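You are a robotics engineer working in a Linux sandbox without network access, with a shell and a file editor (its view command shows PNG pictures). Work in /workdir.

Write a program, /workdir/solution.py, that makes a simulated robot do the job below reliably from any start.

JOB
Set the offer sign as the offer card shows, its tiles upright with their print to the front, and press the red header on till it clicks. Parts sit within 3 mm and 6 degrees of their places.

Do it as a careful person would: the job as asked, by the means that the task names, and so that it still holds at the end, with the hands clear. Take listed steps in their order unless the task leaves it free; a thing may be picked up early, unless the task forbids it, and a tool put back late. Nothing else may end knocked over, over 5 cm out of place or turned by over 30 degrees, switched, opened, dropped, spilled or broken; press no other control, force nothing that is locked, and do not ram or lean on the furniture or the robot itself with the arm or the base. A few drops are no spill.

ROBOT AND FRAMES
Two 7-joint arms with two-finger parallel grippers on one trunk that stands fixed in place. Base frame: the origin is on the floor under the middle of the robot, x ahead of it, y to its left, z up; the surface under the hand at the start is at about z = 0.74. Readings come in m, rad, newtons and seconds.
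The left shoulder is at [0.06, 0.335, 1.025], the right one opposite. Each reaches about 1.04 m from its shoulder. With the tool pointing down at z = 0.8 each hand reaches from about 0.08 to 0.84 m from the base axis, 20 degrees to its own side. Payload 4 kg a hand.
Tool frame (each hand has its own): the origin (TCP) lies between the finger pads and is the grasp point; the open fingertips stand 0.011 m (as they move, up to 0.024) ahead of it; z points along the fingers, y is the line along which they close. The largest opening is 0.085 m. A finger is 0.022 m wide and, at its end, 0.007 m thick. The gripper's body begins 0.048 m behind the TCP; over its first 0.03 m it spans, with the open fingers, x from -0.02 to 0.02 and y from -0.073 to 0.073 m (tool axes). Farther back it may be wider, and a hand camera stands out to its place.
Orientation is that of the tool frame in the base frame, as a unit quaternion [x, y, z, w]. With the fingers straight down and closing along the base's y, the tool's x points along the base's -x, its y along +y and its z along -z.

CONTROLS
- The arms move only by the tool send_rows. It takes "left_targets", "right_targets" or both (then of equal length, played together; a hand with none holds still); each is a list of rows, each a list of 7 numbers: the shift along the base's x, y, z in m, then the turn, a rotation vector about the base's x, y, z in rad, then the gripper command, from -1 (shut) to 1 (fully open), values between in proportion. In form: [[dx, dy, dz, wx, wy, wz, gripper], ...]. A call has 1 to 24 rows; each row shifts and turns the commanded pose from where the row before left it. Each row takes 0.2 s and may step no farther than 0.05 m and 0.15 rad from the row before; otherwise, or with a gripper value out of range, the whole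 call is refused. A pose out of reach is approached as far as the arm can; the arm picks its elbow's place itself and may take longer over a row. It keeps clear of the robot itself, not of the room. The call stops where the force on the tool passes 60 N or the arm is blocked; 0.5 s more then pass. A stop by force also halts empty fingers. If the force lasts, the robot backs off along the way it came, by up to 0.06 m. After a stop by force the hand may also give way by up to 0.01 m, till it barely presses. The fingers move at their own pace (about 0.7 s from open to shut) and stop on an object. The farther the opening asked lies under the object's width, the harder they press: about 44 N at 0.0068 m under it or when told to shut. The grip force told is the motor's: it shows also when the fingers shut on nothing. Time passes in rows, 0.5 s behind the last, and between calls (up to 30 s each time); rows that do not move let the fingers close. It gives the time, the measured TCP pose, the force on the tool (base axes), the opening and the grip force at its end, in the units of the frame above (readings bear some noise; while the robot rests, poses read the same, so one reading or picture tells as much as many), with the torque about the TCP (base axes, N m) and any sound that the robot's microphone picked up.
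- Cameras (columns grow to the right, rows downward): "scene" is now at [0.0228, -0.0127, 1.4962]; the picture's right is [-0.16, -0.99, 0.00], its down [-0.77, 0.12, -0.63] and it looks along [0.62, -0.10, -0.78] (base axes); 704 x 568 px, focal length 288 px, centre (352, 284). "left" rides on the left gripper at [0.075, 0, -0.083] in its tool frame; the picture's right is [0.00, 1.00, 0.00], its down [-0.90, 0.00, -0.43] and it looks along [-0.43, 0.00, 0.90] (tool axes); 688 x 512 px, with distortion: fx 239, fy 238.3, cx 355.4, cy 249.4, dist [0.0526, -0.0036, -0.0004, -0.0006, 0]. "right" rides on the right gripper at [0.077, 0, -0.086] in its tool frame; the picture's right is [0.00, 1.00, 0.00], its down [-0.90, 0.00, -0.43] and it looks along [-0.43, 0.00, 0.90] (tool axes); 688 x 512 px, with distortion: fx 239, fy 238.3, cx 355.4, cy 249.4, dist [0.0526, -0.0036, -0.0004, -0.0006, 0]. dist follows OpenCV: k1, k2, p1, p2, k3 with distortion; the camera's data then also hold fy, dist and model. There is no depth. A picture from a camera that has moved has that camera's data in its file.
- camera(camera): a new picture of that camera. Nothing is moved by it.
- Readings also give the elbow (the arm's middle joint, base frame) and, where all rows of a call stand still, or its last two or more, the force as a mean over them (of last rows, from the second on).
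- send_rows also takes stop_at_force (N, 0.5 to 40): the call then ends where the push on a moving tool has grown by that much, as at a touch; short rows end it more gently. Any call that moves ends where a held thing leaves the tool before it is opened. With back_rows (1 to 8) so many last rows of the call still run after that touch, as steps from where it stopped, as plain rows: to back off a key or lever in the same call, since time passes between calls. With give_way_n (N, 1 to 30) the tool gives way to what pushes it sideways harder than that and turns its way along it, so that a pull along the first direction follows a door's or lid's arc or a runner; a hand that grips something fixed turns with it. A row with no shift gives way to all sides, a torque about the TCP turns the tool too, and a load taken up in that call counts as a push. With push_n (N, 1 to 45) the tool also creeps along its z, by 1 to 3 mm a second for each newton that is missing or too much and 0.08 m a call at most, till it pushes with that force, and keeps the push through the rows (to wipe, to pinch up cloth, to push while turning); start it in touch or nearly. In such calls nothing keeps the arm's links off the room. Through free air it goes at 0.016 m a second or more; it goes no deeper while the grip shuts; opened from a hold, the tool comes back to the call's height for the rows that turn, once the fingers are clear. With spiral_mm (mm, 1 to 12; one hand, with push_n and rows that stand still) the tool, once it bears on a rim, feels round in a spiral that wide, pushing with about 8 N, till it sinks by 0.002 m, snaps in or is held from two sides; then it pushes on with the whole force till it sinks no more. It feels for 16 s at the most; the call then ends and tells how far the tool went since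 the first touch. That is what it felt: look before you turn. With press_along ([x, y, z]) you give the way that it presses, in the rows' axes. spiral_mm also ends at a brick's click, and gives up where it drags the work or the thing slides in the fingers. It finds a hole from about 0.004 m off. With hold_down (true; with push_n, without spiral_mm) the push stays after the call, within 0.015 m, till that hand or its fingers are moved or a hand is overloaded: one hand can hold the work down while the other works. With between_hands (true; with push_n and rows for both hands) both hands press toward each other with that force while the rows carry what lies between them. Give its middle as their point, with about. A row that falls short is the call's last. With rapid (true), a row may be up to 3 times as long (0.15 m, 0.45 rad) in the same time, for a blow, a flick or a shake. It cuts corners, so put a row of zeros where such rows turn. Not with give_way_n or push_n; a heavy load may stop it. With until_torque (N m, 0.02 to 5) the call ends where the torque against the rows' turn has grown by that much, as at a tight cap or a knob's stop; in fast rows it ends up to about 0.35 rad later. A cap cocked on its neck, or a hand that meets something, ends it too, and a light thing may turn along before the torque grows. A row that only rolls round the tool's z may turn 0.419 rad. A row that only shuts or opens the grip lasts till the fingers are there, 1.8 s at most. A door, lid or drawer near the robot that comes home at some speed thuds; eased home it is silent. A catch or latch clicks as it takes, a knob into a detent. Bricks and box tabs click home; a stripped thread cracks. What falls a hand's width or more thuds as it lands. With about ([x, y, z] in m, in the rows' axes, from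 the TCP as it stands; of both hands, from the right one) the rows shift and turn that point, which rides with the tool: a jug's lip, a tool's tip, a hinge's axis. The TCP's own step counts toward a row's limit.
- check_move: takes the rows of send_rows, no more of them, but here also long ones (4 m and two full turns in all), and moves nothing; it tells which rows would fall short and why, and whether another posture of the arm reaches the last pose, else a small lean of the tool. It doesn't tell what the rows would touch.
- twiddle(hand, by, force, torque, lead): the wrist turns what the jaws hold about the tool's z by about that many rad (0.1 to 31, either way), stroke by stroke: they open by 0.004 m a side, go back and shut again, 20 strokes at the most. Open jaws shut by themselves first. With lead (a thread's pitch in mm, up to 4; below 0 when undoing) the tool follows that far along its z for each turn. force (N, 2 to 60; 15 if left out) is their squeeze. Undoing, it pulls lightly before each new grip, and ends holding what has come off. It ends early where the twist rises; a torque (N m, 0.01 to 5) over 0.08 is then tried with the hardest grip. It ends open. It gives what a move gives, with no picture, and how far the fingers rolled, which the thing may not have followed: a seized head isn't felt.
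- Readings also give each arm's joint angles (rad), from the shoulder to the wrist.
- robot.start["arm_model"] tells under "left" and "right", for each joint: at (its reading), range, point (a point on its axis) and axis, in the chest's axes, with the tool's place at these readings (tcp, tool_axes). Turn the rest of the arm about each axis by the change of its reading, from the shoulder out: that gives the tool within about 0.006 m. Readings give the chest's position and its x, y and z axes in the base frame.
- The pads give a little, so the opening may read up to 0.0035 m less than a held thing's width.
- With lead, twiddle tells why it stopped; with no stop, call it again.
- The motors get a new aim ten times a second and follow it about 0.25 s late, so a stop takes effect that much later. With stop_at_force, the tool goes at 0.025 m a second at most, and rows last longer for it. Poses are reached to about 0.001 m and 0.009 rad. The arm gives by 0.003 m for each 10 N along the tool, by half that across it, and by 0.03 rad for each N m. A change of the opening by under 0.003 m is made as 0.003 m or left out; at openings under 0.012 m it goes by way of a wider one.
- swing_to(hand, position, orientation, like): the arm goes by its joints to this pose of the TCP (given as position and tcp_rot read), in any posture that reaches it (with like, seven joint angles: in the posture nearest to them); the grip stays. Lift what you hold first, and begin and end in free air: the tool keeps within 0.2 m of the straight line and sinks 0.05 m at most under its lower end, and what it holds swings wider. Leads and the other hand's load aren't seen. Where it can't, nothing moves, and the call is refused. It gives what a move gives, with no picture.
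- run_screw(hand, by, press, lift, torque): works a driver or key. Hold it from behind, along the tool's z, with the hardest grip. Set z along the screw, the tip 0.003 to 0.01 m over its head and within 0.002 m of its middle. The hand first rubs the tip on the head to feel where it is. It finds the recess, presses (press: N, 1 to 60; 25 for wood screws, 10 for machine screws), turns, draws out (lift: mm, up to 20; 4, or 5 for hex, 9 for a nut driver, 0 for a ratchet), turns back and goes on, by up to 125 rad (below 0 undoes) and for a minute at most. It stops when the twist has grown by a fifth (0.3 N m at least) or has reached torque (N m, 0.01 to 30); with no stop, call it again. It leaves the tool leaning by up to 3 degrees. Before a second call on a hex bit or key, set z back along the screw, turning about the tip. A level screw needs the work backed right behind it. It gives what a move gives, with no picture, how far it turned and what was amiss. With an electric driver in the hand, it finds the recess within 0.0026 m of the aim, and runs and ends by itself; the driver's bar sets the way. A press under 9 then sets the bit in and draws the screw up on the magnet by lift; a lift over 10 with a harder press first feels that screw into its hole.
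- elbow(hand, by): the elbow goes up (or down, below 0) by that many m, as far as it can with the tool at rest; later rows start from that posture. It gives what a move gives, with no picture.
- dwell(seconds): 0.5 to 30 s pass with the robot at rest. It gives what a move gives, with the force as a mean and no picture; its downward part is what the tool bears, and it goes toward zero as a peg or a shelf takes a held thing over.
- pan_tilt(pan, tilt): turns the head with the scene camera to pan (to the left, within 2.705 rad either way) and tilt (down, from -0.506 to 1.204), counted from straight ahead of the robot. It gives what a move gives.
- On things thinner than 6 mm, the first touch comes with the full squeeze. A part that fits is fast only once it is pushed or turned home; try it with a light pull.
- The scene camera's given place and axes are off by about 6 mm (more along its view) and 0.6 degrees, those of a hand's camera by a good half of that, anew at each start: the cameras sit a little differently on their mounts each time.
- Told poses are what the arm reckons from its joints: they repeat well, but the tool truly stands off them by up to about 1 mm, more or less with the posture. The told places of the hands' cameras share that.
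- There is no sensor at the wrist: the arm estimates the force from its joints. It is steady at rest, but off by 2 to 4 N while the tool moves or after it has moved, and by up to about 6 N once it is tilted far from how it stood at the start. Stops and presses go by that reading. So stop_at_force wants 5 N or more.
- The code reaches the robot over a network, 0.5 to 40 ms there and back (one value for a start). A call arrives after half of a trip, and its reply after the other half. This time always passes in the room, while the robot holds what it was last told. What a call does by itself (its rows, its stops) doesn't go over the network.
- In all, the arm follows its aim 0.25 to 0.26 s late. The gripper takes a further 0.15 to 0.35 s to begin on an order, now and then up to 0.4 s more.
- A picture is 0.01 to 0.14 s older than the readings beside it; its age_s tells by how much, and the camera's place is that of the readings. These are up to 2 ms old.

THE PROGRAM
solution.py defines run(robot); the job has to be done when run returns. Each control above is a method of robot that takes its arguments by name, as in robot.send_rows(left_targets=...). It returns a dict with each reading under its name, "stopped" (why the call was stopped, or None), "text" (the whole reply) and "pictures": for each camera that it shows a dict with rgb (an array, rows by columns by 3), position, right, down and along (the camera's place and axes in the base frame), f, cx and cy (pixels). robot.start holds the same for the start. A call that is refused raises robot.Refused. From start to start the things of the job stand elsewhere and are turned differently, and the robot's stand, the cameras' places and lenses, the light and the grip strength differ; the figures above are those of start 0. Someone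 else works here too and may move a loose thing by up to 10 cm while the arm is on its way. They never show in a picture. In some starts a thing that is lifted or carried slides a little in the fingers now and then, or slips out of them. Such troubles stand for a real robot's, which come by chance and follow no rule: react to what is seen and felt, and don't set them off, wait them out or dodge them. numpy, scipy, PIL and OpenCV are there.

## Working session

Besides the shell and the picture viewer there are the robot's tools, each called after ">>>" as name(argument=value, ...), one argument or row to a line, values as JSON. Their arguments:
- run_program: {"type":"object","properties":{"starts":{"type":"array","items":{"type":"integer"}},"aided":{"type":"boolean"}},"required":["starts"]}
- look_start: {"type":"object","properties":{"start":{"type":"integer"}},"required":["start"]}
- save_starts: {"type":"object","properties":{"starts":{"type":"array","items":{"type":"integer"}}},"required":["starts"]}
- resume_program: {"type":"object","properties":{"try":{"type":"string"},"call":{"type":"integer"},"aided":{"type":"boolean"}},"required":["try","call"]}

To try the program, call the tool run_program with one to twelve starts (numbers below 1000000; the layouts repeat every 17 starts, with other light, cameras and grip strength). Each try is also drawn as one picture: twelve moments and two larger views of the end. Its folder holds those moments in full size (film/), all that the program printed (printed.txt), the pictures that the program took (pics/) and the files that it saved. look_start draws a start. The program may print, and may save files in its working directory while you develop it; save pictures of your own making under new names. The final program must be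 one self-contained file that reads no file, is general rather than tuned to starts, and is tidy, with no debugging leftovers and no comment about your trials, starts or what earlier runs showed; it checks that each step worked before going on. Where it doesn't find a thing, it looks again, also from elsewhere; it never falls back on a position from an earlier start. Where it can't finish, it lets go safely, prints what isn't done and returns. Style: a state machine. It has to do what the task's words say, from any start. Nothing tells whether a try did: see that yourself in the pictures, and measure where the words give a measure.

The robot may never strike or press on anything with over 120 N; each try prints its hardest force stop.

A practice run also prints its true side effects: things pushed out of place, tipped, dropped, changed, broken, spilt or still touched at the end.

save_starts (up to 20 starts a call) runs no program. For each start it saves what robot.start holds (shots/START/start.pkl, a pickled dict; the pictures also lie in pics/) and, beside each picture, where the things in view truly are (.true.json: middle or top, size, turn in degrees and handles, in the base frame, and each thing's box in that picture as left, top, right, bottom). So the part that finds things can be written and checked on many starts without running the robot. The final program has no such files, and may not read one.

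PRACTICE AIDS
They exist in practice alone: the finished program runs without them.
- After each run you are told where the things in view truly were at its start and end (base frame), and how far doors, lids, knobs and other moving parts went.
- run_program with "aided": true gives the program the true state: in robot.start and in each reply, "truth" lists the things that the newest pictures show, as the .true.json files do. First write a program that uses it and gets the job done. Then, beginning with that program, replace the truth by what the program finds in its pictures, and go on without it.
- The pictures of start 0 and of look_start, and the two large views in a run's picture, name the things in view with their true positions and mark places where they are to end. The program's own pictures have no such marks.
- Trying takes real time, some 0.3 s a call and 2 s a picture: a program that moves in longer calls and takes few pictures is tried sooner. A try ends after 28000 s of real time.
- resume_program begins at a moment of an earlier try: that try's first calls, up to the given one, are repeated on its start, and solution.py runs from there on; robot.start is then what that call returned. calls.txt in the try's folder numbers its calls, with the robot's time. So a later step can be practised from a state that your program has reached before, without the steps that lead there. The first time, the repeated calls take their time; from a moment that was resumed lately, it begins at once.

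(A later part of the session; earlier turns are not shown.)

```bash
cd /workdir && wc -l src/*.py && cat src/p1.py
```

```text
  294 src/p1.py
  256 src/p2.py
  229 src/p3.py
  505 src/p4.py
 1284 total
"""Sets the offer sign as the offer card shows and presses the red header on.

A pose is a 4 x 4 matrix in the base frame. A thing's own x points from its front to its back, its y to the
left as one faces its front, and its z up.
"""
import collections
import contextlib
import copy
import functools
import itertools
import math

import cv2
import numpy as np
from scipy import ndimage
from scipy.optimize import linear_sum_assignment
from scipy.spatial.transform import Rotation

TABLE = 0.74
HANDS = ("left", "right")


# ---------------------------------------------------------------- poses

def placed(position, rotation=np.eye(3)):
    pose = np.eye(4)
    pose[:3, :3], pose[:3, 3] = rotation, position
    return pose


def shift(x=0.0, y=0.0, z=0.0):
    return placed((x, y, z))


def turn(axis, angle):
    i, j = {"x": (1, 2), "y": (2, 0), "z": (0, 1)}[axis]
    pose = np.eye(4)
    pose[i, i] = pose[j, j] = math.cos(angle)
    pose[j, i], pose[i, j] = math.sin(angle), -math.sin(angle)
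    return pose


def stepped(steps):
    """The pose or poses of (shift, rotation vector)."""
    steps = np.asarray(steps, float)
    poses = np.zeros(steps.shape[:-1] + (4, 4))
    poses[..., :3, :3] = Rotation.from_rotvec(steps[..., 3:]).as_matrix()
    poses[..., :3, 3], poses[..., 3, 3] = steps[..., :3], 1
    return poses


def apply(pose, points):
    return points @ np.swapaxes(pose[..., :3, :3], -1, -2) + pose[..., None, :3, 3]


def raised(pose, by):
    return shift(z=by) @ pose


def heading(pose):
    return math.atan2(-pose[0, 1], pose[1, 1])


def apart(one, other):
    """The distance and the angle between two poses."""
    return (np.linalg.norm(one[:3, 3] - other[:3, 3]),
            Rotation.from_matrix(one[:3, :3].T @ other[:3, :3]).magnitude())


def grid(*axes):
    return np.stack(np.meshgrid(*axes, indexing="ij"), -1).reshape(-1, len(axes)).astype(float)


def unit(vectors):
    return vectors / np.maximum(np.linalg.norm(vectors, axis=-1, keepdims=True), 1e-12)


def ramp(value, low, high):
    return np.clip((value - low) / (high - low), 0, 1)


inv = np.linalg.inv


# ---------------------------------------------------------------- pictures

class View:
    """A picture, its camera's pose, and how much each pixel looks like each of the job's materials."""

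    def __init__(self, picture, pose, blocked=()):
        self.picture, self.pose = picture, pose
        self.image = picture["rgb"].astype(np.float32)
        self.free = np.pad(np.ones_like(self.image[4:-4, 4:-4, 0]), 4)
        for corners in blocked:
            hull = cv2.convexHull(np.clip(self.project(corners), -3000, 3000).astype(np.int32))
            cv2.fillConvexPoly(self.free, hull, 0)
        logs = np.log(cv2.GaussianBlur(self.image, (0, 0), 0.6) + 8)
        tone = np.dstack([logs[..., 0] - logs[..., 1], logs[..., 1] - logs[..., 2], logs.mean(2)])
        spots = self.project(grid(np.arange(0.3, 0.95, 0.02), np.arange(-0.6, 0.45, 0.02), [TABLE]))
        table = self.read(tone, spots[self.sees(spots)])
        red, yellow, light = np.moveaxis(tone - np.median(table[table[:, 0] <= np.median(table[:, 0])], 0), 2, 0)
        plain = ramp(red, 0.08, 0.2) * ramp(red, 0.8, 0.6) * ramp(light, -0.9, -0.55)
        self.like = {
            "dark": ramp(light, -0.1, -0.7) * ramp(red, 0.8, 0.55) * ramp(yellow, 0.6, 0.3),
            "black": ramp(light, -0.3, -1.1) * ramp(red, 0.9, 0.7),
            "red": ramp(red, 0.5, 0.85),
            "wood": plain * ramp(yellow, 0.0, 0.12),
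            "white": plain * ramp(yellow, 0.14, 0.02) * ramp(light, -0.7, -0.35),
            "yellow": ramp(yellow, 0.4, 0.7) * ramp(red, 1.0, 0.8),
        }

    @staticmethod
    def told(picture):
        """Where the robot says that the picture's camera is."""
        axes = np.column_stack([picture["right"], picture["down"], picture["along"]])
        return placed(picture["position"], Rotation.from_matrix(axes).as_matrix())

    @staticmethod
    def read(layer, pixels):
        """A layer's values at pixels, which come as a list or as a table."""
        shape = pixels.shape[:-1] + layer.shape[2:]
        if not pixels.size:
            return np.zeros(shape)
        table = np.clip(pixels, -9, 9999).reshape(len(pixels), -1, 2).astype(np.float32)
        return cv2.remap(layer, table, None, cv2.INTER_LINEAR, borderMode=cv2.BORDER_REPLICATE).reshape(shape)

    def unblocked(self):
        """The same view with no part of it taken as hidden by the gripper."""
        view = copy.copy(self)
        view.free = np.pad(np.ones_like(self.free)[4:-4, 4:-4], 4)
        return view

    def project(self, points):
        seen = (points - self.pose[:3, 3]) @ self.pose[:3, :3]
        depth = np.maximum(seen[..., 2], 1e-3)
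        x, y = seen[..., 0] / depth, seen[..., 1] / depth
        k1, k2, p1, p2, k3 = self.picture.get("dist", [0] * 5)
        r = np.minimum(x * x + y * y, 6)
        gain = 1 + r * (k1 + r * (k2 + r * k3))
        x, y = x * gain + 2 * p1 * x * y + p2 * (r + 2 * x * x), y * gain + p1 * (r + 2 * y * y) + 2 * p2 * x * y
        lens = self.picture
        return np.stack([lens["f"] * x + lens["cx"], lens.get("fy", lens["f"]) * y + lens["cy"]], -1)

    def rays(self, pixels):
        """The directions, in the base frame, in which pixels look."""
        lens = self.picture
        matrix = np.array([[lens["f"], 0, lens["cx"]], [0, lens.get("fy", lens["f"]), lens["cy"]], [0, 0, 1]])
        flat = cv2.undistortPoints(np.reshape(pixels, (-1, 1, 2)).astype(float), matrix,
                                   np.array(lens.get("dist", [0] * 5), float))[:, 0]
        return np.column_stack([flat, np.ones(len(flat))]) @ self.pose[:3, :3].T

    def sees(self, pixels):
        return self.read(self.free, pixels) > 0.99

    def ending(self, material, inner, outer):
        """How clearly a material ends between inner and outer pixels; "any" is whatever isn't black."""
        if material != "any":
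            return self.read(self.like[material], inner) - self.read(self.like[material], outer)
        jump = np.linalg.norm(self.read(self.image, inner) - self.read(self.image, outer), axis=-1)
        return np.sqrt(ramp(jump, 5, 120)) * ramp(self.read(self.like["black"], inner), 1.0, 0.6)

    def edges(self, pixels, normals, material, reach):
        """For each pixel, how far along its normal the material ends, and how clearly."""
        offsets = np.arange(-reach - 2, reach + 2.01, 0.25)
        lines = pixels[:, None] + offsets[:, None] * normals[:, None]
        aside = normals[:, None, ::-1] * [-1, 1]
        colour = np.mean([self.read(self.image, lines + k * aside) for k in (-1, 0, 1)], 0)
        slope = np.linalg.norm(ndimage.gaussian_filter1d(colour, 2.5, axis=1, order=1), axis=2)
        ends = ramp(self.ending(material, lines[:, :-16], lines[:, 16:]), 0.05, 0.4)
        before, here, after = slope[:, 7:-9], slope[:, 8:-8], slope[:, 9:-7]
        clear = (here >= before) * (here > after) * ramp(here, 0.3, 1.5) * ends
        offsets = offsets[8:-8]
        best = np.argmax(clear * np.sqrt(here) * np.exp(-(offsets / reach) ** 2), 1)
        pick = np.arange(len(pixels)), best
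        between = (before - after)[pick] / np.minimum((before - 2 * here + after)[pick], -1e-6)
        return offsets[best] + 0.125 * np.clip(between, -1, 1), clear[pick]


# ---------------------------------------------------------------- shapes, and fitting them to pictures

class Outline:
    """Edges that stand out against the background from wherever they are seen, the material to their right."""

    def __init__(self, edges):
        self.edges = np.array(edges, float)

    def samples(self, view, pose):
        """Points along the outline and the way it runs there, in the shape's own axes."""
        ends = view.project(apply(pose, self.edges.reshape(-1, 3))).reshape(-1, 2, 2)
        counts = np.clip(np.linalg.norm(ends[:, 1] - ends[:, 0], axis=1) / 3, 0, 40).astype(int)
        shares = np.concatenate([(np.arange(count) + 1) / (count + 1) for count in counts])
        first, last = np.repeat(self.edges, counts, 0).transpose(1, 0, 2)
        return first + shares[:, None] * (last - first), unit(last - first)


class Solid(Outline):
    """Boxes, each given by its spans along x, y and z."""

    def __init__(self, *boxes):
        self.boxes = np.sort(np.array(boxes, float), 2)
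        self.corners = np.array([grid(*box) for box in self.boxes])
        pairs = [(a, a + bit) for a in range(8) for bit in (1, 2, 4) if not a & bit]
        super().__init__(self.corners[:, pairs].reshape(-1, 2, 3))

    def distance(self, points):
        """About how far the nearest of some points is from the boxes; below 0 if it is inside."""
        points = points[:, None]
        return np.maximum(self.boxes[..., 0] - points, points - self.boxes[..., 1]).max(2).min()

    def pierced(self, eye, points):
        way = (points - eye)[:, None, :, None] + 1e-12
        depths = (self.boxes - eye[:, None]) / way
        return (depths.min(3).max(2) < depths.max(3).min(2)).any(1)

    def samples(self, view, pose):
        points, along = super().samples(view, pose)
        eye = (inv(pose) @ view.pose)[:3, 3]
        aside = 5e-5 * unit(np.cross(along, points - eye))
        left, right = self.pierced(eye, points + aside), self.pierced(eye, points - aside)
        return points[left != right], np.where(left[:, None], -along, along)[left != right]


def traced(view, shape, pose):
    """The seen part of a shape's outline: its points, their pixels and the outward normals there."""
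    points, along = shape.samples(view, pose)
    pixels = view.project(apply(pose, points))
    normals = unit(view.project(apply(pose, points + 1e-4 * along)) - pixels)[:, ::-1] * [1, -1]
    seen = view.sees(pixels)
    return points[seen], pixels[seen], normals[seen]


def probes(view, shape, pose, margin):
    """Pairs of points that lie so many pixels inside and outside a shape's outline."""
    points, along = shape.samples(view, pose)
    sight = points - (inv(pose) @ view.pose)[:3, 3]
    aside = unit(np.cross(along, sight)) * np.linalg.norm(sight, axis=1, keepdims=True) * margin / view.picture["f"]
    return np.array([points - aside, points + aside])[:, ::max(1, len(points) // 70)]


def contrast(view, material, pairs, poses):
    """For each pose, how much more the inner probes look like the material than the outer ones."""
    scores = []
    for some in np.array_split(poses, 1 + len(poses) // 2000):
        inner, outer = (view.project(apply(some, points)) for points in pairs)
        seen = view.sees(inner) & view.sees(outer)
        scores.append((view.ending(material, inner, outer) * seen).sum(1) / np.maximum(seen.sum(1), 0.7 * pairs.shape[1]))
    return np.concatenate(scores)


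def hunt(view, shape, material, pose, spread, margins=(6, 4, 2.5, 1.5), trials=2500):
    """The pose, within about the given spread along and about the shape's axes, at which it stands out best."""
    chance, spread = np.random.default_rng(0), np.array(spread, float)
    steps = chance.uniform(-1, 1, (trials, 6)) * spread
    best = np.zeros(6)
    for margin in margins:
        pairs = probes(view, shape, pose @ stepped(best), margin)
        if not pairs.size:
            break
        steps = steps[np.argsort(-contrast(view, material, pairs, pose @ stepped(steps)))[:20]]
        best = steps[0]
        scatter = 0.5 * steps.std(0) + 0.02 * spread
        steps = np.vstack([steps, (steps + chance.normal(size=(trials // 70, 20, 6)) * scatter).reshape(-1, 6)])
        steps = np.clip(steps, -spread, spread)
    return pose @ stepped(best)


def fit(views, shape, material, pose, slack, start=None, reaches=(4, 2.5, 1.5)):
    """Moves a shape, expected within the slack of a pose, onto its outline in pictures.

    Gives the pose and the share of the outline that was found there."""
    slack, change = np.array(slack, float) + 1e-7, inv(pose) @ (pose if start is None else start)
    step = np.r_[change[:3, 3], Rotation.from_matrix(change[:3, :3]).as_rotvec()] / slack
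    for reach in reaches:
        marks = []
        for view in views:
            points, pixels, normals = traced(view, shape, pose @ stepped(step * slack))
            if len(points) >= 12:
                offsets, weights = view.edges(pixels, normals, material, reach)
                marks.append((view, points, pixels + offsets[:, None] * normals, normals, weights))
        if not marks:
            return pose, 0.0
        weights = np.concatenate([mark[4] for mark in marks])

        def misses(step):
            trial = pose @ stepped(step * slack)
            return np.concatenate([((view.project(apply(trial, points)) - found) * normals).sum(1)
                                   for view, points, found, normals, _ in marks])

        for _ in range(6):
            miss = misses(step)
            slopes = np.array([misses(step + 0.01 * axis) - miss for axis in np.eye(6)]) / 0.01
            trust = 2 * weights / (1 + (3 * miss / reach) ** 2)
            step = step - np.linalg.solve(slopes * trust @ slopes.T + np.eye(6), slopes @ (trust * miss) + step)
    return pose @ stepped(step * slack), float(np.mean((weights > 0.2) & (np.abs(misses(step)) < 1)))
```

```bash
cd /workdir && cat src/p2.py
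```

```text
# ---------------------------------------------------------------- the things of the job

TILE_SIZE = np.array([0.008, 0.044, 0.046])
HEADER_SIZE = np.array([0.026, 0.220, 0.038])
HEADER_SKIRT = 0.008
FRAME_TOP, FRAME_SILL, FRAME_PITCH, PLATE = 0.1745, 0.022, 0.0511, 0.0063
ROWS, COLUMNS = 3, 4

TILE = Solid([(-0.004, 0.004), (-0.0216, 0.0216), (-0.023, 0.023)])
STANDING_TILE = Solid([(-0.004, 0.004), (-0.0216, 0.0216), (-0.0135, 0.023)])
HEADER = Solid(np.outer(HEADER_SIZE, (-0.5, 0.5)))
STAND = Solid([(-0.0995, 0.0995), (-0.0995, 0.0995), (0, 0.016)])
STAND_SLOTS = [shift(x, y, 0.029) for x in (-0.085, 0, 0.085) for y in (0.07, 0, -0.07)]
FRAME = Solid(
    [(-0.0503, 0.0503), (-0.1198, 0.1198), (0, PLATE)],
    [(0.0047, 0.0089), (-0.1056, 0.1056), (0, FRAME_TOP)],
    *([(-0.0083, 0.0089), (side * 0.1012, side * 0.1056), (0, FRAME_TOP)] for side in (-1, 1)),
    *([(-0.0083, -0.0054), (side * 0.0955, side * 0.1056), (0, FRAME_TOP)] for side in (-1, 1)),
    *([(-0.0083, 0.0089), (y - 0.0018, y + 0.0018), (0, FRAME_TOP)] for y in (-FRAME_PITCH, 0, FRAME_PITCH)),
    *([(-0.0083, -0.0054), (y - 0.0072, y + 0.0072), (0, FRAME_TOP)] for y in (-FRAME_PITCH, 0, FRAME_PITCH)))


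def on_table(x, y, angle=0.0):
    return shift(x, y, TABLE) @ turn("z", angle)


def righted(pose):
    """A pose turned about its y by so many quarters that its z points up."""
    return max((pose @ turn("y", quarters * math.pi / 2) for quarters in range(4)), key=lambda turned: turned[2, 2])


def levelled(pose):
    """The nearest pose that rests squarely on a level surface."""
    return shift(*pose[:3, 3]) @ turn("z", heading(pose)) @ inv(righted(pose)) @ pose


def half_height(pose, size):
    return np.abs(levelled(pose)[2, :3]) @ size / 2


def settled(pose, size):
    """A measured pose made level, and set down on the table if it is that near."""
    above = pose[2, 3] - half_height(pose, size) - TABLE
    return raised(levelled(pose), -above * (above < 0.003))


def in_own_axes(pose, spread):
    """A spread along and about two level axes and the upright one, in the axes of a thing that may lie on its side."""
    return (np.reshape(spread, (2, 3)) @ np.abs(inv(righted(pose)) @ pose)[:3, :3]).ravel()


def place_in_frame(row, column):
    """The middle of a tile in the frame's axes; row 0 is the bottom one, column 0 the left one."""
    return shift(-0.0003, ((COLUMNS - 1) / 2 - column) * FRAME_PITCH, FRAME_SILL + (row + 0.5) * TILE_SIZE[2])


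def sweep(view, shape, material, middle, spread, count=1):
    """The places on the table, within a spread (x, y, turn) of a middle, where a shape stands out best."""
    spans = [np.arange(-reach, reach + step / 2, step) for reach, step in zip(spread, (0.015, 0.015, 0.13))]
    poses = stepped(grid(spans[0] + middle[0, 3], spans[1] + middle[1, 3], [TABLE], [0], [0], spans[2] + heading(middle)))
    margin = 0.013 * view.picture["f"] / np.linalg.norm(view.pose[:3, 3] - middle[:3, 3])
    scores = contrast(view, material, probes(view, shape, middle, margin), poses)
    found = []
    while len(found) < count and scores.max() > 0.3:
        best = poses[scores.argmax()]
        found.append(hunt(view, shape, material, best, (0.02, 0.02, 0, 0, 0, 0.13), (margin, margin / 2, 1.5)))
        scores[np.linalg.norm(poses[:, :2, 3] - best[:2, 3], axis=1) < 0.19] = 0
    return found


def measure(view, shape, material, guess):
    """The exact pose of a thing that rests close to a guess, or None if the picture doesn't show it there."""
    pose, share = fit([view], shape, material, guess, in_own_axes(guess, (0.005, 0.005, 0.0015, 0.005, 0.005, 0.03)))
    return pose if share > 0.45 else None


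def find_standing_tile(view, expected):
    """The exact pose of a tile that stands in its slot about where it is expected, or None."""
    pose, share = fit([view], STANDING_TILE, "any", expected, (0.002, 0.002, 0.0005, 0.003, 0.003, 0.01), reaches=(5, 3, 2, 1.5))
    return pose if share > 0.4 else None


def find_held_tile(view, expected):
    """The exact pose of a tile that is held by its side edges and may have slid between the fingers, or None."""
    view = view.unblocked()
    pose, share = fit([view], TILE, "any", expected, (0.0015, 0.0003, 0.001, 0.004, 0.02, 0.004), reaches=(3, 2, 1.5))
    if share < 0.6:
        start = hunt(view, TILE, "any", expected, (0.012, 0.001, 0.012, 0, 0.3, 0), (2, 1.5, 1.5, 1), 7000)
        pose, share = fit([view], TILE, "any", expected, (0.005, 0.0003, 0.005, 0.004, 0.1, 0.004), start, (2, 1.5))
    return pose if share > 0.5 else None


def find_held(view, shape, material, tool, held):
    """The exact pose of a thing that a tool holds about as known, though it may have slid and turned; or None."""
    across = np.abs(held[1, :3])
    slack, spread = np.r_[0.005 - 0.0035 * across, 0.01 + 0.07 * across], np.r_[0.015 - 0.014 * across, 0.4 * across]
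    pose, share = fit([view], shape, material, tool @ held, slack, reaches=(8, 4, 2.5, 1.5))
    if share < 0.7:
        fits = (pose, share), fit([view], shape, material, hunt(view, shape, material, tool @ held, spread), slack)
        pose, share = max(fits, key=lambda found: found[1])
    return pose if share > 0.45 else None


def shows_tile(view, pose, colour):
    """Whether the face of a tile of a colour is to be seen at a pose."""
    face = grid([-TILE_SIZE[0] / 2], np.linspace(-0.013, 0.013, 9), np.linspace(-0.016, 0.016, 9))
    return view.read(view.like[colour], view.project(apply(pose, face))).mean() > 0.3


def measure_header(view, bar):
    """The exact pose of the header, standing or lying, where a red bar is seen; or None."""
    fits = []
    for roll, lift in itertools.product((0, math.pi / 2), (0, PLATE)):
        guess = on_table(*bar[:2, 3], heading(bar)) @ turn("y", roll)
        guess = raised(guess, lift + half_height(guess, HEADER_SIZE))
        guess = hunt(view, HEADER, "red", guess, in_own_axes(guess, (0.015, 0.015, 0, 0, 0, 0.06)))
        pose, share = fit([view], HEADER, "red", guess, in_own_axes(guess, (0.005, 0.005, 0.0015, 0.02, 0.02, 0.03)))
        fits.append((share - 10 * lift, pose))
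    share, pose = max(fits, key=lambda found: found[0])
    return pose if share > 0.45 else None


def orient_header(view, pose):
    """Tells the header's top from its open side by the lettering, which sits nearer the top; None if that isn't seen."""
    facing = unit((inv(pose) @ view.pose)[:3, 3])[0]
    ys, zs = np.arange(-0.08, 0.081, 0.002), np.arange(-0.016, 0.0161, 0.001)
    pixels = view.project(apply(pose, upright_sheet(np.sign(facing) * HEADER_SIZE[0] / 2, ys, zs)))
    colours = view.read(view.image, pixels) + 8
    pale = colours[..., 1] / colours[..., 0]
    ink = np.maximum(0, pale[:, np.abs(ys) < 0.022].mean(1) - pale[:, np.abs(ys) > 0.04].mean(1) - 0.05)
    offset = ink @ zs / (ink.sum() + 1e-6)
    if abs(facing) < 0.35 or ink.max() < 0.08 or abs(offset) < 0.0015 or not view.sees(pixels).all():
        return None
    return pose if offset > 0 else pose @ turn("y", math.pi)


def patches(view, material, height, middle, reach):
    """The patches of a material as seen from above, were they at that height: (pose, length, width) of each."""
    step = 0.002
    xs, ys = (middle[axis, 3] + np.arange(-reach[axis], reach[axis], step) for axis in (0, 1))
    pixels = view.project(grid(xs, ys, [height]).reshape(len(xs), len(ys), 3))
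    mask = (view.read(view.like[material], pixels) > 0.5) & view.sees(pixels)
    labels, count = ndimage.label(ndimage.binary_closing(mask, iterations=2))
    found = []
    for label in range(1, count + 1):
        cells = np.argwhere(labels == label)
        if len(cells) > 60:
            centre, sides, angle = cv2.minAreaRect((cells * step + (xs[0], ys[0])).astype(np.float32))
            across = math.radians(angle + 90 * (sides[0] > sides[1]))
            across = (across + math.pi / 2) % math.pi - math.pi / 2
            found.append((shift(*centre, height) @ turn("z", across), max(sides), min(sides)))
    return found


def find_bars(view, middle, reach):
    """Where red bars of the header's size lie, the nearest to the middle first."""
    bars = [pose for pose, length, width in patches(view, "red", TABLE + 0.02, middle, reach)
            if 0.19 < length < 0.28 and 0.02 < width < 0.075]
    return sorted(bars, key=lambda pose: apart(pose, middle)[0])


# ---------------------------------------------------------------- reading prints

class Print:
    """The colour of a tile's face and the ink on it, at about a pixel to the millimetre."""

    def __init__(self, pixels, colour, inside=True):
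        green = pixels[..., 1] + 1
        ink = inside * (1 - green / ndimage.grey_closing(green, 13))
        self.colour, self.inked = colour, ink.max() > 0.25
        self.ink = ramp(ink, 0.2 * ink.max(), 0.85 * ink.max() + 1e-6).astype(np.float32)

    def likeness(self, other):
        """From 0 to 1: how well the two prints cover each other at the best size and shift."""
        if not (self.inked and other.inked) or self.colour != other.colour:
            return 0.0
        field, best = unit(np.pad(other.ink, 18).ravel()).reshape(np.add(other.ink.shape, 36)), 0.0
        for size, stretch in itertools.product(np.arange(0.8, 1.21, 0.05), (0.8, 0.87, 0.94, 1.0, 1.08)):
            ink = cv2.resize(self.ink, None, fx=size * stretch, fy=size)
            best = max(best, cv2.matchTemplate(field, ink, cv2.TM_CCORR).max() / np.linalg.norm(ink))
        return float(best)


def upright_sheet(x, ys, zs):
    """Points of an upright plane, laid out as the rows and columns of a picture."""
    return grid([x], ys, zs).reshape(len(ys), len(zs), 3).transpose(1, 0, 2)


def read_tile(view, pose):
    face = upright_sheet(-TILE_SIZE[0] / 2, np.arange(0.018, -0.0181, -0.001), np.arange(0.02, -0.0141, -0.001))
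    pixels = view.project(apply(pose, face))
    colours = view.read(view.image, pixels)
    colours /= np.percentile(colours, 85, axis=1, keepdims=True) / 200 + 1e-3
    return Print(colours, "yellow" if view.read(view.like["yellow"], pixels).mean() > 0.3 else "white")


def read_stand(view, stand):
    """What each slot of a stand shows. The tiles that stand out best tell where they all are in this picture."""
    slots, offsets = [stand @ slot for slot in STAND_SLOTS], []
    for slot, colour in itertools.product(slots, ("white", "yellow")):
        start = hunt(view, STANDING_TILE, colour, slot, (0.01, 0.01, 0, 0, 0, 0.02), (3, 2, 1.5), 500)
        pose, share = fit([view], STANDING_TILE, colour, slot, (0.01, 0.01, 0.0005, 0.005, 0.005, 0.02), start, (2.5, 1.5))
        if share > 0.4:
            offsets.append(pose[:3, 3] - slot[:3, 3])
    offset = shift(*np.median(offsets, 0)) if offsets else shift()
    return [read_tile(view, offset @ slot) for slot in slots]


def read_card(view, middle):
    """The prints of the sign drawn on a card that stands near a point, by (row, column), or None."""
    x, y, z = middle - view.pose[:3, 3]
    facing = shift(*middle) @ turn("z", math.atan2(y, x)) @ turn("y", math.atan2(-z, math.hypot(x, y)))
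    pixels = view.project(apply(facing, upright_sheet(0, np.arange(0.4, -0.4, -0.001), np.arange(0.3, -0.3, -0.001))))
    colours, yellow = view.read(view.image, pixels), view.read(view.like["yellow"], pixels)
    green = colours[..., 1] * view.sees(pixels)
    for level in (0.7, 0.8, 0.6):
        labels, _ = ndimage.label(ndimage.binary_opening(green > level * ndimage.maximum_filter(green, 21), iterations=1))
        cells = []
        for label, box in enumerate(ndimage.find_objects(labels), 1):
            mask = labels[box] == label
            if 22 < min(mask.shape) and max(mask.shape) < 100:
                hull = cv2.convexHull(np.argwhere(mask)[:, ::-1].astype(np.int32))
                inside = cv2.fillConvexPoly(np.zeros(mask.shape, np.uint8), hull, 1) > 0
                if inside.mean() > 0.55 and mask.sum() < 0.97 * inside.sum():
                    cells.append((np.argwhere(inside).mean(0)[::-1] + (box[1].start, box[0].start), box, inside))
        usual = np.median([inside.sum() for _, _, inside in cells] or [0])
        cells = [cell for cell in cells if cell[2].sum() > 0.4 * usual]
        for seed in cells if len(cells) >= ROWS * COLUMNS else ():
            near = sorted(cells, key=lambda cell: np.linalg.norm(cell[0] - seed[0]))[:ROWS * COLUMNS]
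            prints = read_cells(near, colours, yellow)
            if prints:
                return prints
    return None


def read_cells(cells, colours, yellow):
    """The prints of bright cells by (row, column), or None unless they stand in the sign's rows and columns."""
    cells = sorted(cells, key=lambda cell: -cell[0][1])
    cells = [cell for row in range(ROWS)
             for cell in sorted(cells[row * COLUMNS:(row + 1) * COLUMNS], key=lambda cell: cell[0][0])]
    places = list(itertools.product(range(ROWS), range(COLUMNS)))
    lattice, centres = np.array(places, float)[:, ::-1] * (1, -1), np.array([cell[0] for cell in cells])
    warp = cv2.findHomography(lattice, centres)[0]
    if warp is None or np.abs(cv2.perspectiveTransform(lattice[None], warp)[0] - centres).max() > 5:
        return None
    prints = {}
    for place, spot, (_, box, inside) in zip(places, lattice, cells):
        square = grid(np.linspace(-0.5, 0.5, 48), np.linspace(-0.5, 0.5, 48))[:, ::-1] + spot
        pixels = cv2.perspectiveTransform(square[None], warp).reshape(48, 48, 2)
        core = np.zeros(yellow.shape, np.float32)
        core[box] = ndimage.binary_erosion(inside, iterations=3)
        colour = "yellow" if yellow[box][inside].mean() > 0.3 else "white"
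        prints[place] = Print(View.read(colours, pixels), colour, View.read(core, pixels) > 0.5)
    return prints
```

```bash
cd /workdir && cat src/p3.py
```

```text
# ---------------------------------------------------------------- the arms

FULL_GAP = 0.085
CLEAR_HEIGHT = TABLE + 0.25
UPRIGHT = turn("x", math.pi)
SHOULDERS = {"left": np.array([0.06, 0.33, 1.025]), "right": np.array([0.06, -0.33, 1.025])}
JOINT_SIGNS = {"left": np.array([-1, 1, 1, 1, 1, 1, 1]), "right": np.array([1, 1, -1, 1, -1, 1, -1])}
JOINT_LIMITS = np.array([3.05, 2.2, 3.05, 2.53, 3.05, 2.04, 3.05])
UPPER_ARM, FOREARM, WRIST_TO_TOOL = 0.4208, 0.3144, 0.3095

# The edges of one open finger and half the palm that the hand's camera sees against the room, in tool axes.
FINGER_EDGES = np.array([
    [(12.2, -72.1, -49.2), (12.3, -73.2, -40.2)], [(7.5, -67.8, -33.8), (7.1, -63.1, -31.7)],
    [(7.5, -55.3, -22.3), (7.6, -55.2, -10.5)], [(11.0, -50.3, 7.3), (11.0, -43.9, 8.1)],
    [(9.6, -42.53, 11.15), (-3.4, -42.53, 11.6)], [(-10.95, -42.52, 4.4), (-10.8, -42.44, -28.0)],
    [(9.5, -15.4, -50.0), (9.7, -15.4, -48.5)], [(9.95, -15.2, -47.87), (10.05, -9.0, -47.92)],
    [(9.9, -8.0, -47.8), (9.8, -1.9, -49.4)]]) / 1000
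GRIPPER_EDGES = np.vstack([FINGER_EDGES, FINGER_EDGES[:, ::-1] * (1, -1, 1)])


def leaning(tilt):
    """The tool pointing down and by so many degrees ahead, its camera on the far side."""
    return turn("y", -math.radians(tilt)) @ UPRIGHT


def lifted(tool):
    return raised(tool, max(0, CLEAR_HEIGHT - tool[2, 3]))


def withdrawn(tool):
    return shift(min(0, 0.56 - tool[0, 3]), 0, max(0, CLEAR_HEIGHT + 0.06 - tool[2, 3])) @ tool


def fingertips(gap):
    """How far the fingertips stand ahead of the tool's origin at an opening."""
    return 0.024 - 0.013 * (gap / FULL_GAP) ** 3


def gripper_bulk(gap):
    """The corners, in tool axes, of the palm, the fingers and their links at an opening."""
    half, tips = gap / 2, fingertips(gap)
    parts = [grid((-0.03, 0.012), (-0.04, 0.04), (-0.09, -0.047))]
    for side in (-1, 1):
        joints = [(half, tips - 0.047), (half + 0.01, tips - 0.034), (half + 0.034, tips - 0.042), (0.078, -0.085), (0.002, -0.075)]
        parts.append(np.array([(x, side * y, z) for x in (-0.012, 0.017) for y, z in joints]))
        parts.append(grid((-0.012, 0.012), (side * (half - 0.001), side * (half + 0.014)), (tips - 0.046, tips + 0.002)))
    return parts


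@functools.lru_cache
def hand_points(gap):
    """Points, in tool axes, that fill the gripper, its camera and the wrist."""
    parts = gripper_bulk(gap) + [grid((-0.062, 0.1), (-0.025, 0.025), (-0.125, -0.062)),
                                 grid((-0.045, 0.045), (-0.045, 0.045), (-0.2, -0.09))]
    return np.array([one + share * (other - one) for part in parts for one, other in itertools.combinations(part, 2)
                     for share in np.linspace(0, 1, 6)])


def posture(hand, tools, now=None):
    """Joint angles at the first of some tool poses from which the arm passes the others at ease, and their cost.

    The elbow is to stay up, and the left one inside its shoulder's line, where no wall can be."""
    tools = np.reshape(tools, (-1, 4, 4))
    ways = grid(np.radians(np.arange(-48, 49, 8)), (1, -1))
    tools, (swivel, sign) = np.repeat(tools, len(ways), 0), np.tile(ways, (len(tools), 1)).T
    wrist = tools[:, :3, 3] - WRIST_TO_TOOL * tools[:, :3, 2] - SHOULDERS[hand]
    span = np.linalg.norm(wrist, axis=1)
    if span.min() < 0.26 or span.max() > 0.725:
        return None, math.inf
    side = unit(np.cross((0, 0, 1), wrist))
    outward = np.cross(unit(wrist), side).T * np.cos(swivel) + side.T * np.sin(swivel)
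    along = (UPPER_ARM ** 2 - FOREARM ** 2 + span ** 2) / (2 * span)
    elbow = (along * unit(wrist).T + np.sqrt(UPPER_ARM ** 2 - along ** 2) * outward).T
    axes, angles = Rotation.identity(), []
    for link in (elbow, wrist - elbow):
        x, y, z = axes.inv().apply(unit(link)).T
        angles += [np.arctan2(y, x), np.arccos(np.clip(z, -1, 1))]
        axes = axes * Rotation.from_euler("ZY", np.column_stack(angles[-2:]))
    rest = (axes.inv().as_matrix() @ (tools @ turn("z", math.pi))[:, :3, :3]).transpose(1, 2, 0)
    angles += [np.arctan2(sign * rest[1, 2], sign * rest[0, 2]), sign * np.arccos(np.clip(rest[2, 2], -1, 1)),
               np.arctan2(sign * rest[2, 1], -sign * rest[2, 0])]
    joints = JOINT_SIGNS[hand] * np.column_stack(angles)
    costs = (swivel ** 2 + 4 * np.maximum(0, 0.4 - np.abs(joints[:, 5])) + 0.03 * (joints[:, 4] ** 2 + joints[:, 6] ** 2)
             + 10 * np.maximum(0, np.abs(joints) - JOINT_LIMITS + 0.25).sum(1) + 40 * np.maximum(0, span - 0.68)
             + (30 * np.maximum(0, elbow[:, 1] - 0.01) if hand == "left" else 5 * np.maximum(0, -elbow[:, 1] - 0.1)))
    joints = joints.reshape(-1, len(ways), 7)
    jumps = np.abs(np.diff(joints, axis=0)).max(2, initial=0)
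    costs = costs.reshape(-1, len(ways)).sum(0) + (0.1 * jumps + 10 * (jumps > math.pi)).sum(0)
    if now is not None:
        costs += 0.15 * np.abs(joints[0] - now).max(1)
    return joints[0, costs.argmin()], costs.min()


class Hindered(Exception):
    """An arm didn't get where it was sent, or lost what it held on the way."""


class Arm:
    """One arm with its gripper and camera."""

    def __init__(self, robot, hand):
        self.robot, self.hand, self.reply = robot, hand, robot.start
        self.aim, self.opening, self.width, self.clicked = self.tool, FULL_GAP, None, False
        self.mount = inv(self.tool) @ View.told(robot.start["pictures"][hand])

    def __getitem__(self, reading):
        return np.array(self.reply[f"{self.hand}_{reading}"])

    @property
    def tool(self):
        return placed(self["position"], Rotation.from_quat(self["tcp_rot"]).as_matrix())

    def note(self, reply):
        self.reply = reply
        self.clicked |= any(sound in str(reply.get("heard", "")) for sound in ("click", "snap"))

    def calibrate(self, picture):
        """Finds how the camera truly sits from the open gripper's outline in a picture; tells whether it did."""
        view = View(picture, View.told(picture))
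        view.pose = np.eye(4)
        outline = Outline(apply(inv(self.mount), GRIPPER_EDGES))
        seen = hunt(view, outline, "black", np.eye(4), (0.008, 0.008, 0.014, 0.004, 0.004, 0.01), (8, 5, 3, 2))
        seen, share = fit([view], outline, "black", np.eye(4), (0.0025, 0.0025, 0.005, 0.004, 0.004, 0.004), seen, (5, 3, 2, 1.5))
        if share > 0.55:
            self.mount = self.mount @ inv(seen)
        return share > 0.55

    def look(self):
        picture = self.robot.camera(camera=self.hand)["pictures"][self.hand]
        return View(picture, self.tool @ self.mount, [apply(self.tool, part) for part in gripper_bulk(self["finger_gap"])])

    def move(self, *goals, pace=0.04, rest=0, opening=None, **options):
        """Goes straight through poses, by so much a row; tells whether nothing stopped it."""
        self.opening = self.opening if opening is None else opening
        grip, rows = 2 * self.opening / FULL_GAP - 1, []
        for goal in goals:
            way = np.r_[goal[:3, 3] - self.aim[:3, 3], Rotation.from_matrix(goal[:3, :3] @ self.aim[:3, :3].T).as_rotvec()]
            count = max(1, math.ceil(np.linalg.norm(way[:3]) / pace), math.ceil(np.linalg.norm(way[3:]) / 0.11))
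            rows += [(way / count).tolist() + [grip]] * count
            self.aim = goal
        rows += [[0.0] * 6 + [grip]] * rest
        for first in range(0, len(rows), 24):
            self.note(self.robot.send_rows(**{f"{self.hand}_targets": rows[first:first + 24]}, **options))
            if self.reply["stopped"]:
                break
        if self.reply["stopped"] or apart(self.aim, self.tool)[0] > 0.006:
            self.aim = self.tool
            return False
        return True

    def go(self, *goals, **options):
        """A move through free air, which nothing should stop."""
        if not self.move(*goals, **options):
            raise Hindered(self.reply["stopped"] or "a pose is out of reach")

    def push(self, depth):
        """Aims lower by a depth, even if the tool can't follow."""
        row = [0, 0, -depth, 0, 0, 0, 2 * self.opening / FULL_GAP - 1]
        self.note(self.robot.send_rows(**{f"{self.hand}_targets": [row]}))
        self.aim = self.tool if self.reply["stopped"] else raised(self.aim, -depth)

    def grip(self, opening):
        self.move(opening=opening, rest=1)

    def take(self, width):
        """Shuts the fingers on a thing of a width and tells whether they have it; if not, they open again."""
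        self.width = width
        self.grip(0)
        if not self.holds():
            self.release()
        return self.holds()

    def holds(self):
        return self.width is not None and abs(self["finger_gap"] - self.width) < 0.004

    def release(self, room=0.02):
        self.grip(self.width + room)
        self.width = None

    def swing(self, tool, joints):
        """Goes by the joints to a pose; tells whether the robot found a way."""
        try:
            self.note(self.robot.swing_to(hand=self.hand, position=tool[:3, 3].tolist(), like=joints.tolist(),
                                          orientation=Rotation.from_matrix(tool[:3, :3]).as_quat().tolist()))
        except self.robot.Refused:
            return False
        self.aim = self.tool if self.reply["stopped"] else tool
        if self.reply["stopped"]:
            raise Hindered(self.reply["stopped"])
        return True

    def travel(self, goal, *onward):
        """Goes up, across and down to a pose, in a posture that suits the onward poses.

        As a wide swing of the joints strays from the straight line, it is made high up and near the robot."""
        here, there = lifted(self.aim), lifted(goal)
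        joints = posture(self.hand, [there, goal, *onward], self["joint angles"])[0]
        if joints is None or np.abs(joints - self["joint angles"]).max() > 1.5:
            here, there = withdrawn(here), withdrawn(there)
            joints = posture(self.hand, [there, goal, *onward], self["joint angles"])[0]
        if joints is None:
            raise Hindered("a pose is out of reach")
        if apart(self.aim, here)[0] > 0.005:
            self.go(lifted(self.aim), here)
        if not self.swing(there, joints):
            between = shift(0.45, (here[1, 3] + there[1, 3]) / 2, 1.08) @ leaning(25)
            if not (self.swing(between, posture(self.hand, between)[0]) and self.swing(there, joints)):
                raise Hindered("the arm finds no way")
        self.go(lifted(goal), goal)

    def carry(self, goal):
        """Goes up, across and down to a pose in straight lines."""
        self.go(lifted(self.aim), lifted(goal), goal)

    def vantage(self, eye, points):
        """The handiest tool pose that has the camera at an eye point and points in view, clear of the fingers."""
        ahead, best = points.mean(0) - eye, (math.inf, None)
        for tilt, spin in itertools.product(range(0, 61, 10), range(0, 360, 45)):
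            tool = turn("z", math.atan2(ahead[1], ahead[0])) @ leaning(tilt) @ turn("z", math.radians(spin))
            tool[:3, 3] = eye - (tool @ self.mount)[:3, 3]
            seen = apply(inv(tool @ self.mount), points)
            right, down = (seen[:, :2] / np.maximum(seen[:, 2:], 1e-3)).T
            hidden = max(0, np.abs(right).max() - 1.2, down.max() - 0.08, -down.min() - 0.9)
            if hidden < 0.3:
                cost = 20 * hidden + posture(self.hand, [lifted(tool), tool], self["joint angles"])[1]
                best = min(best, (cost, tool), key=lambda choice: choice[0])
        return best[1]
```

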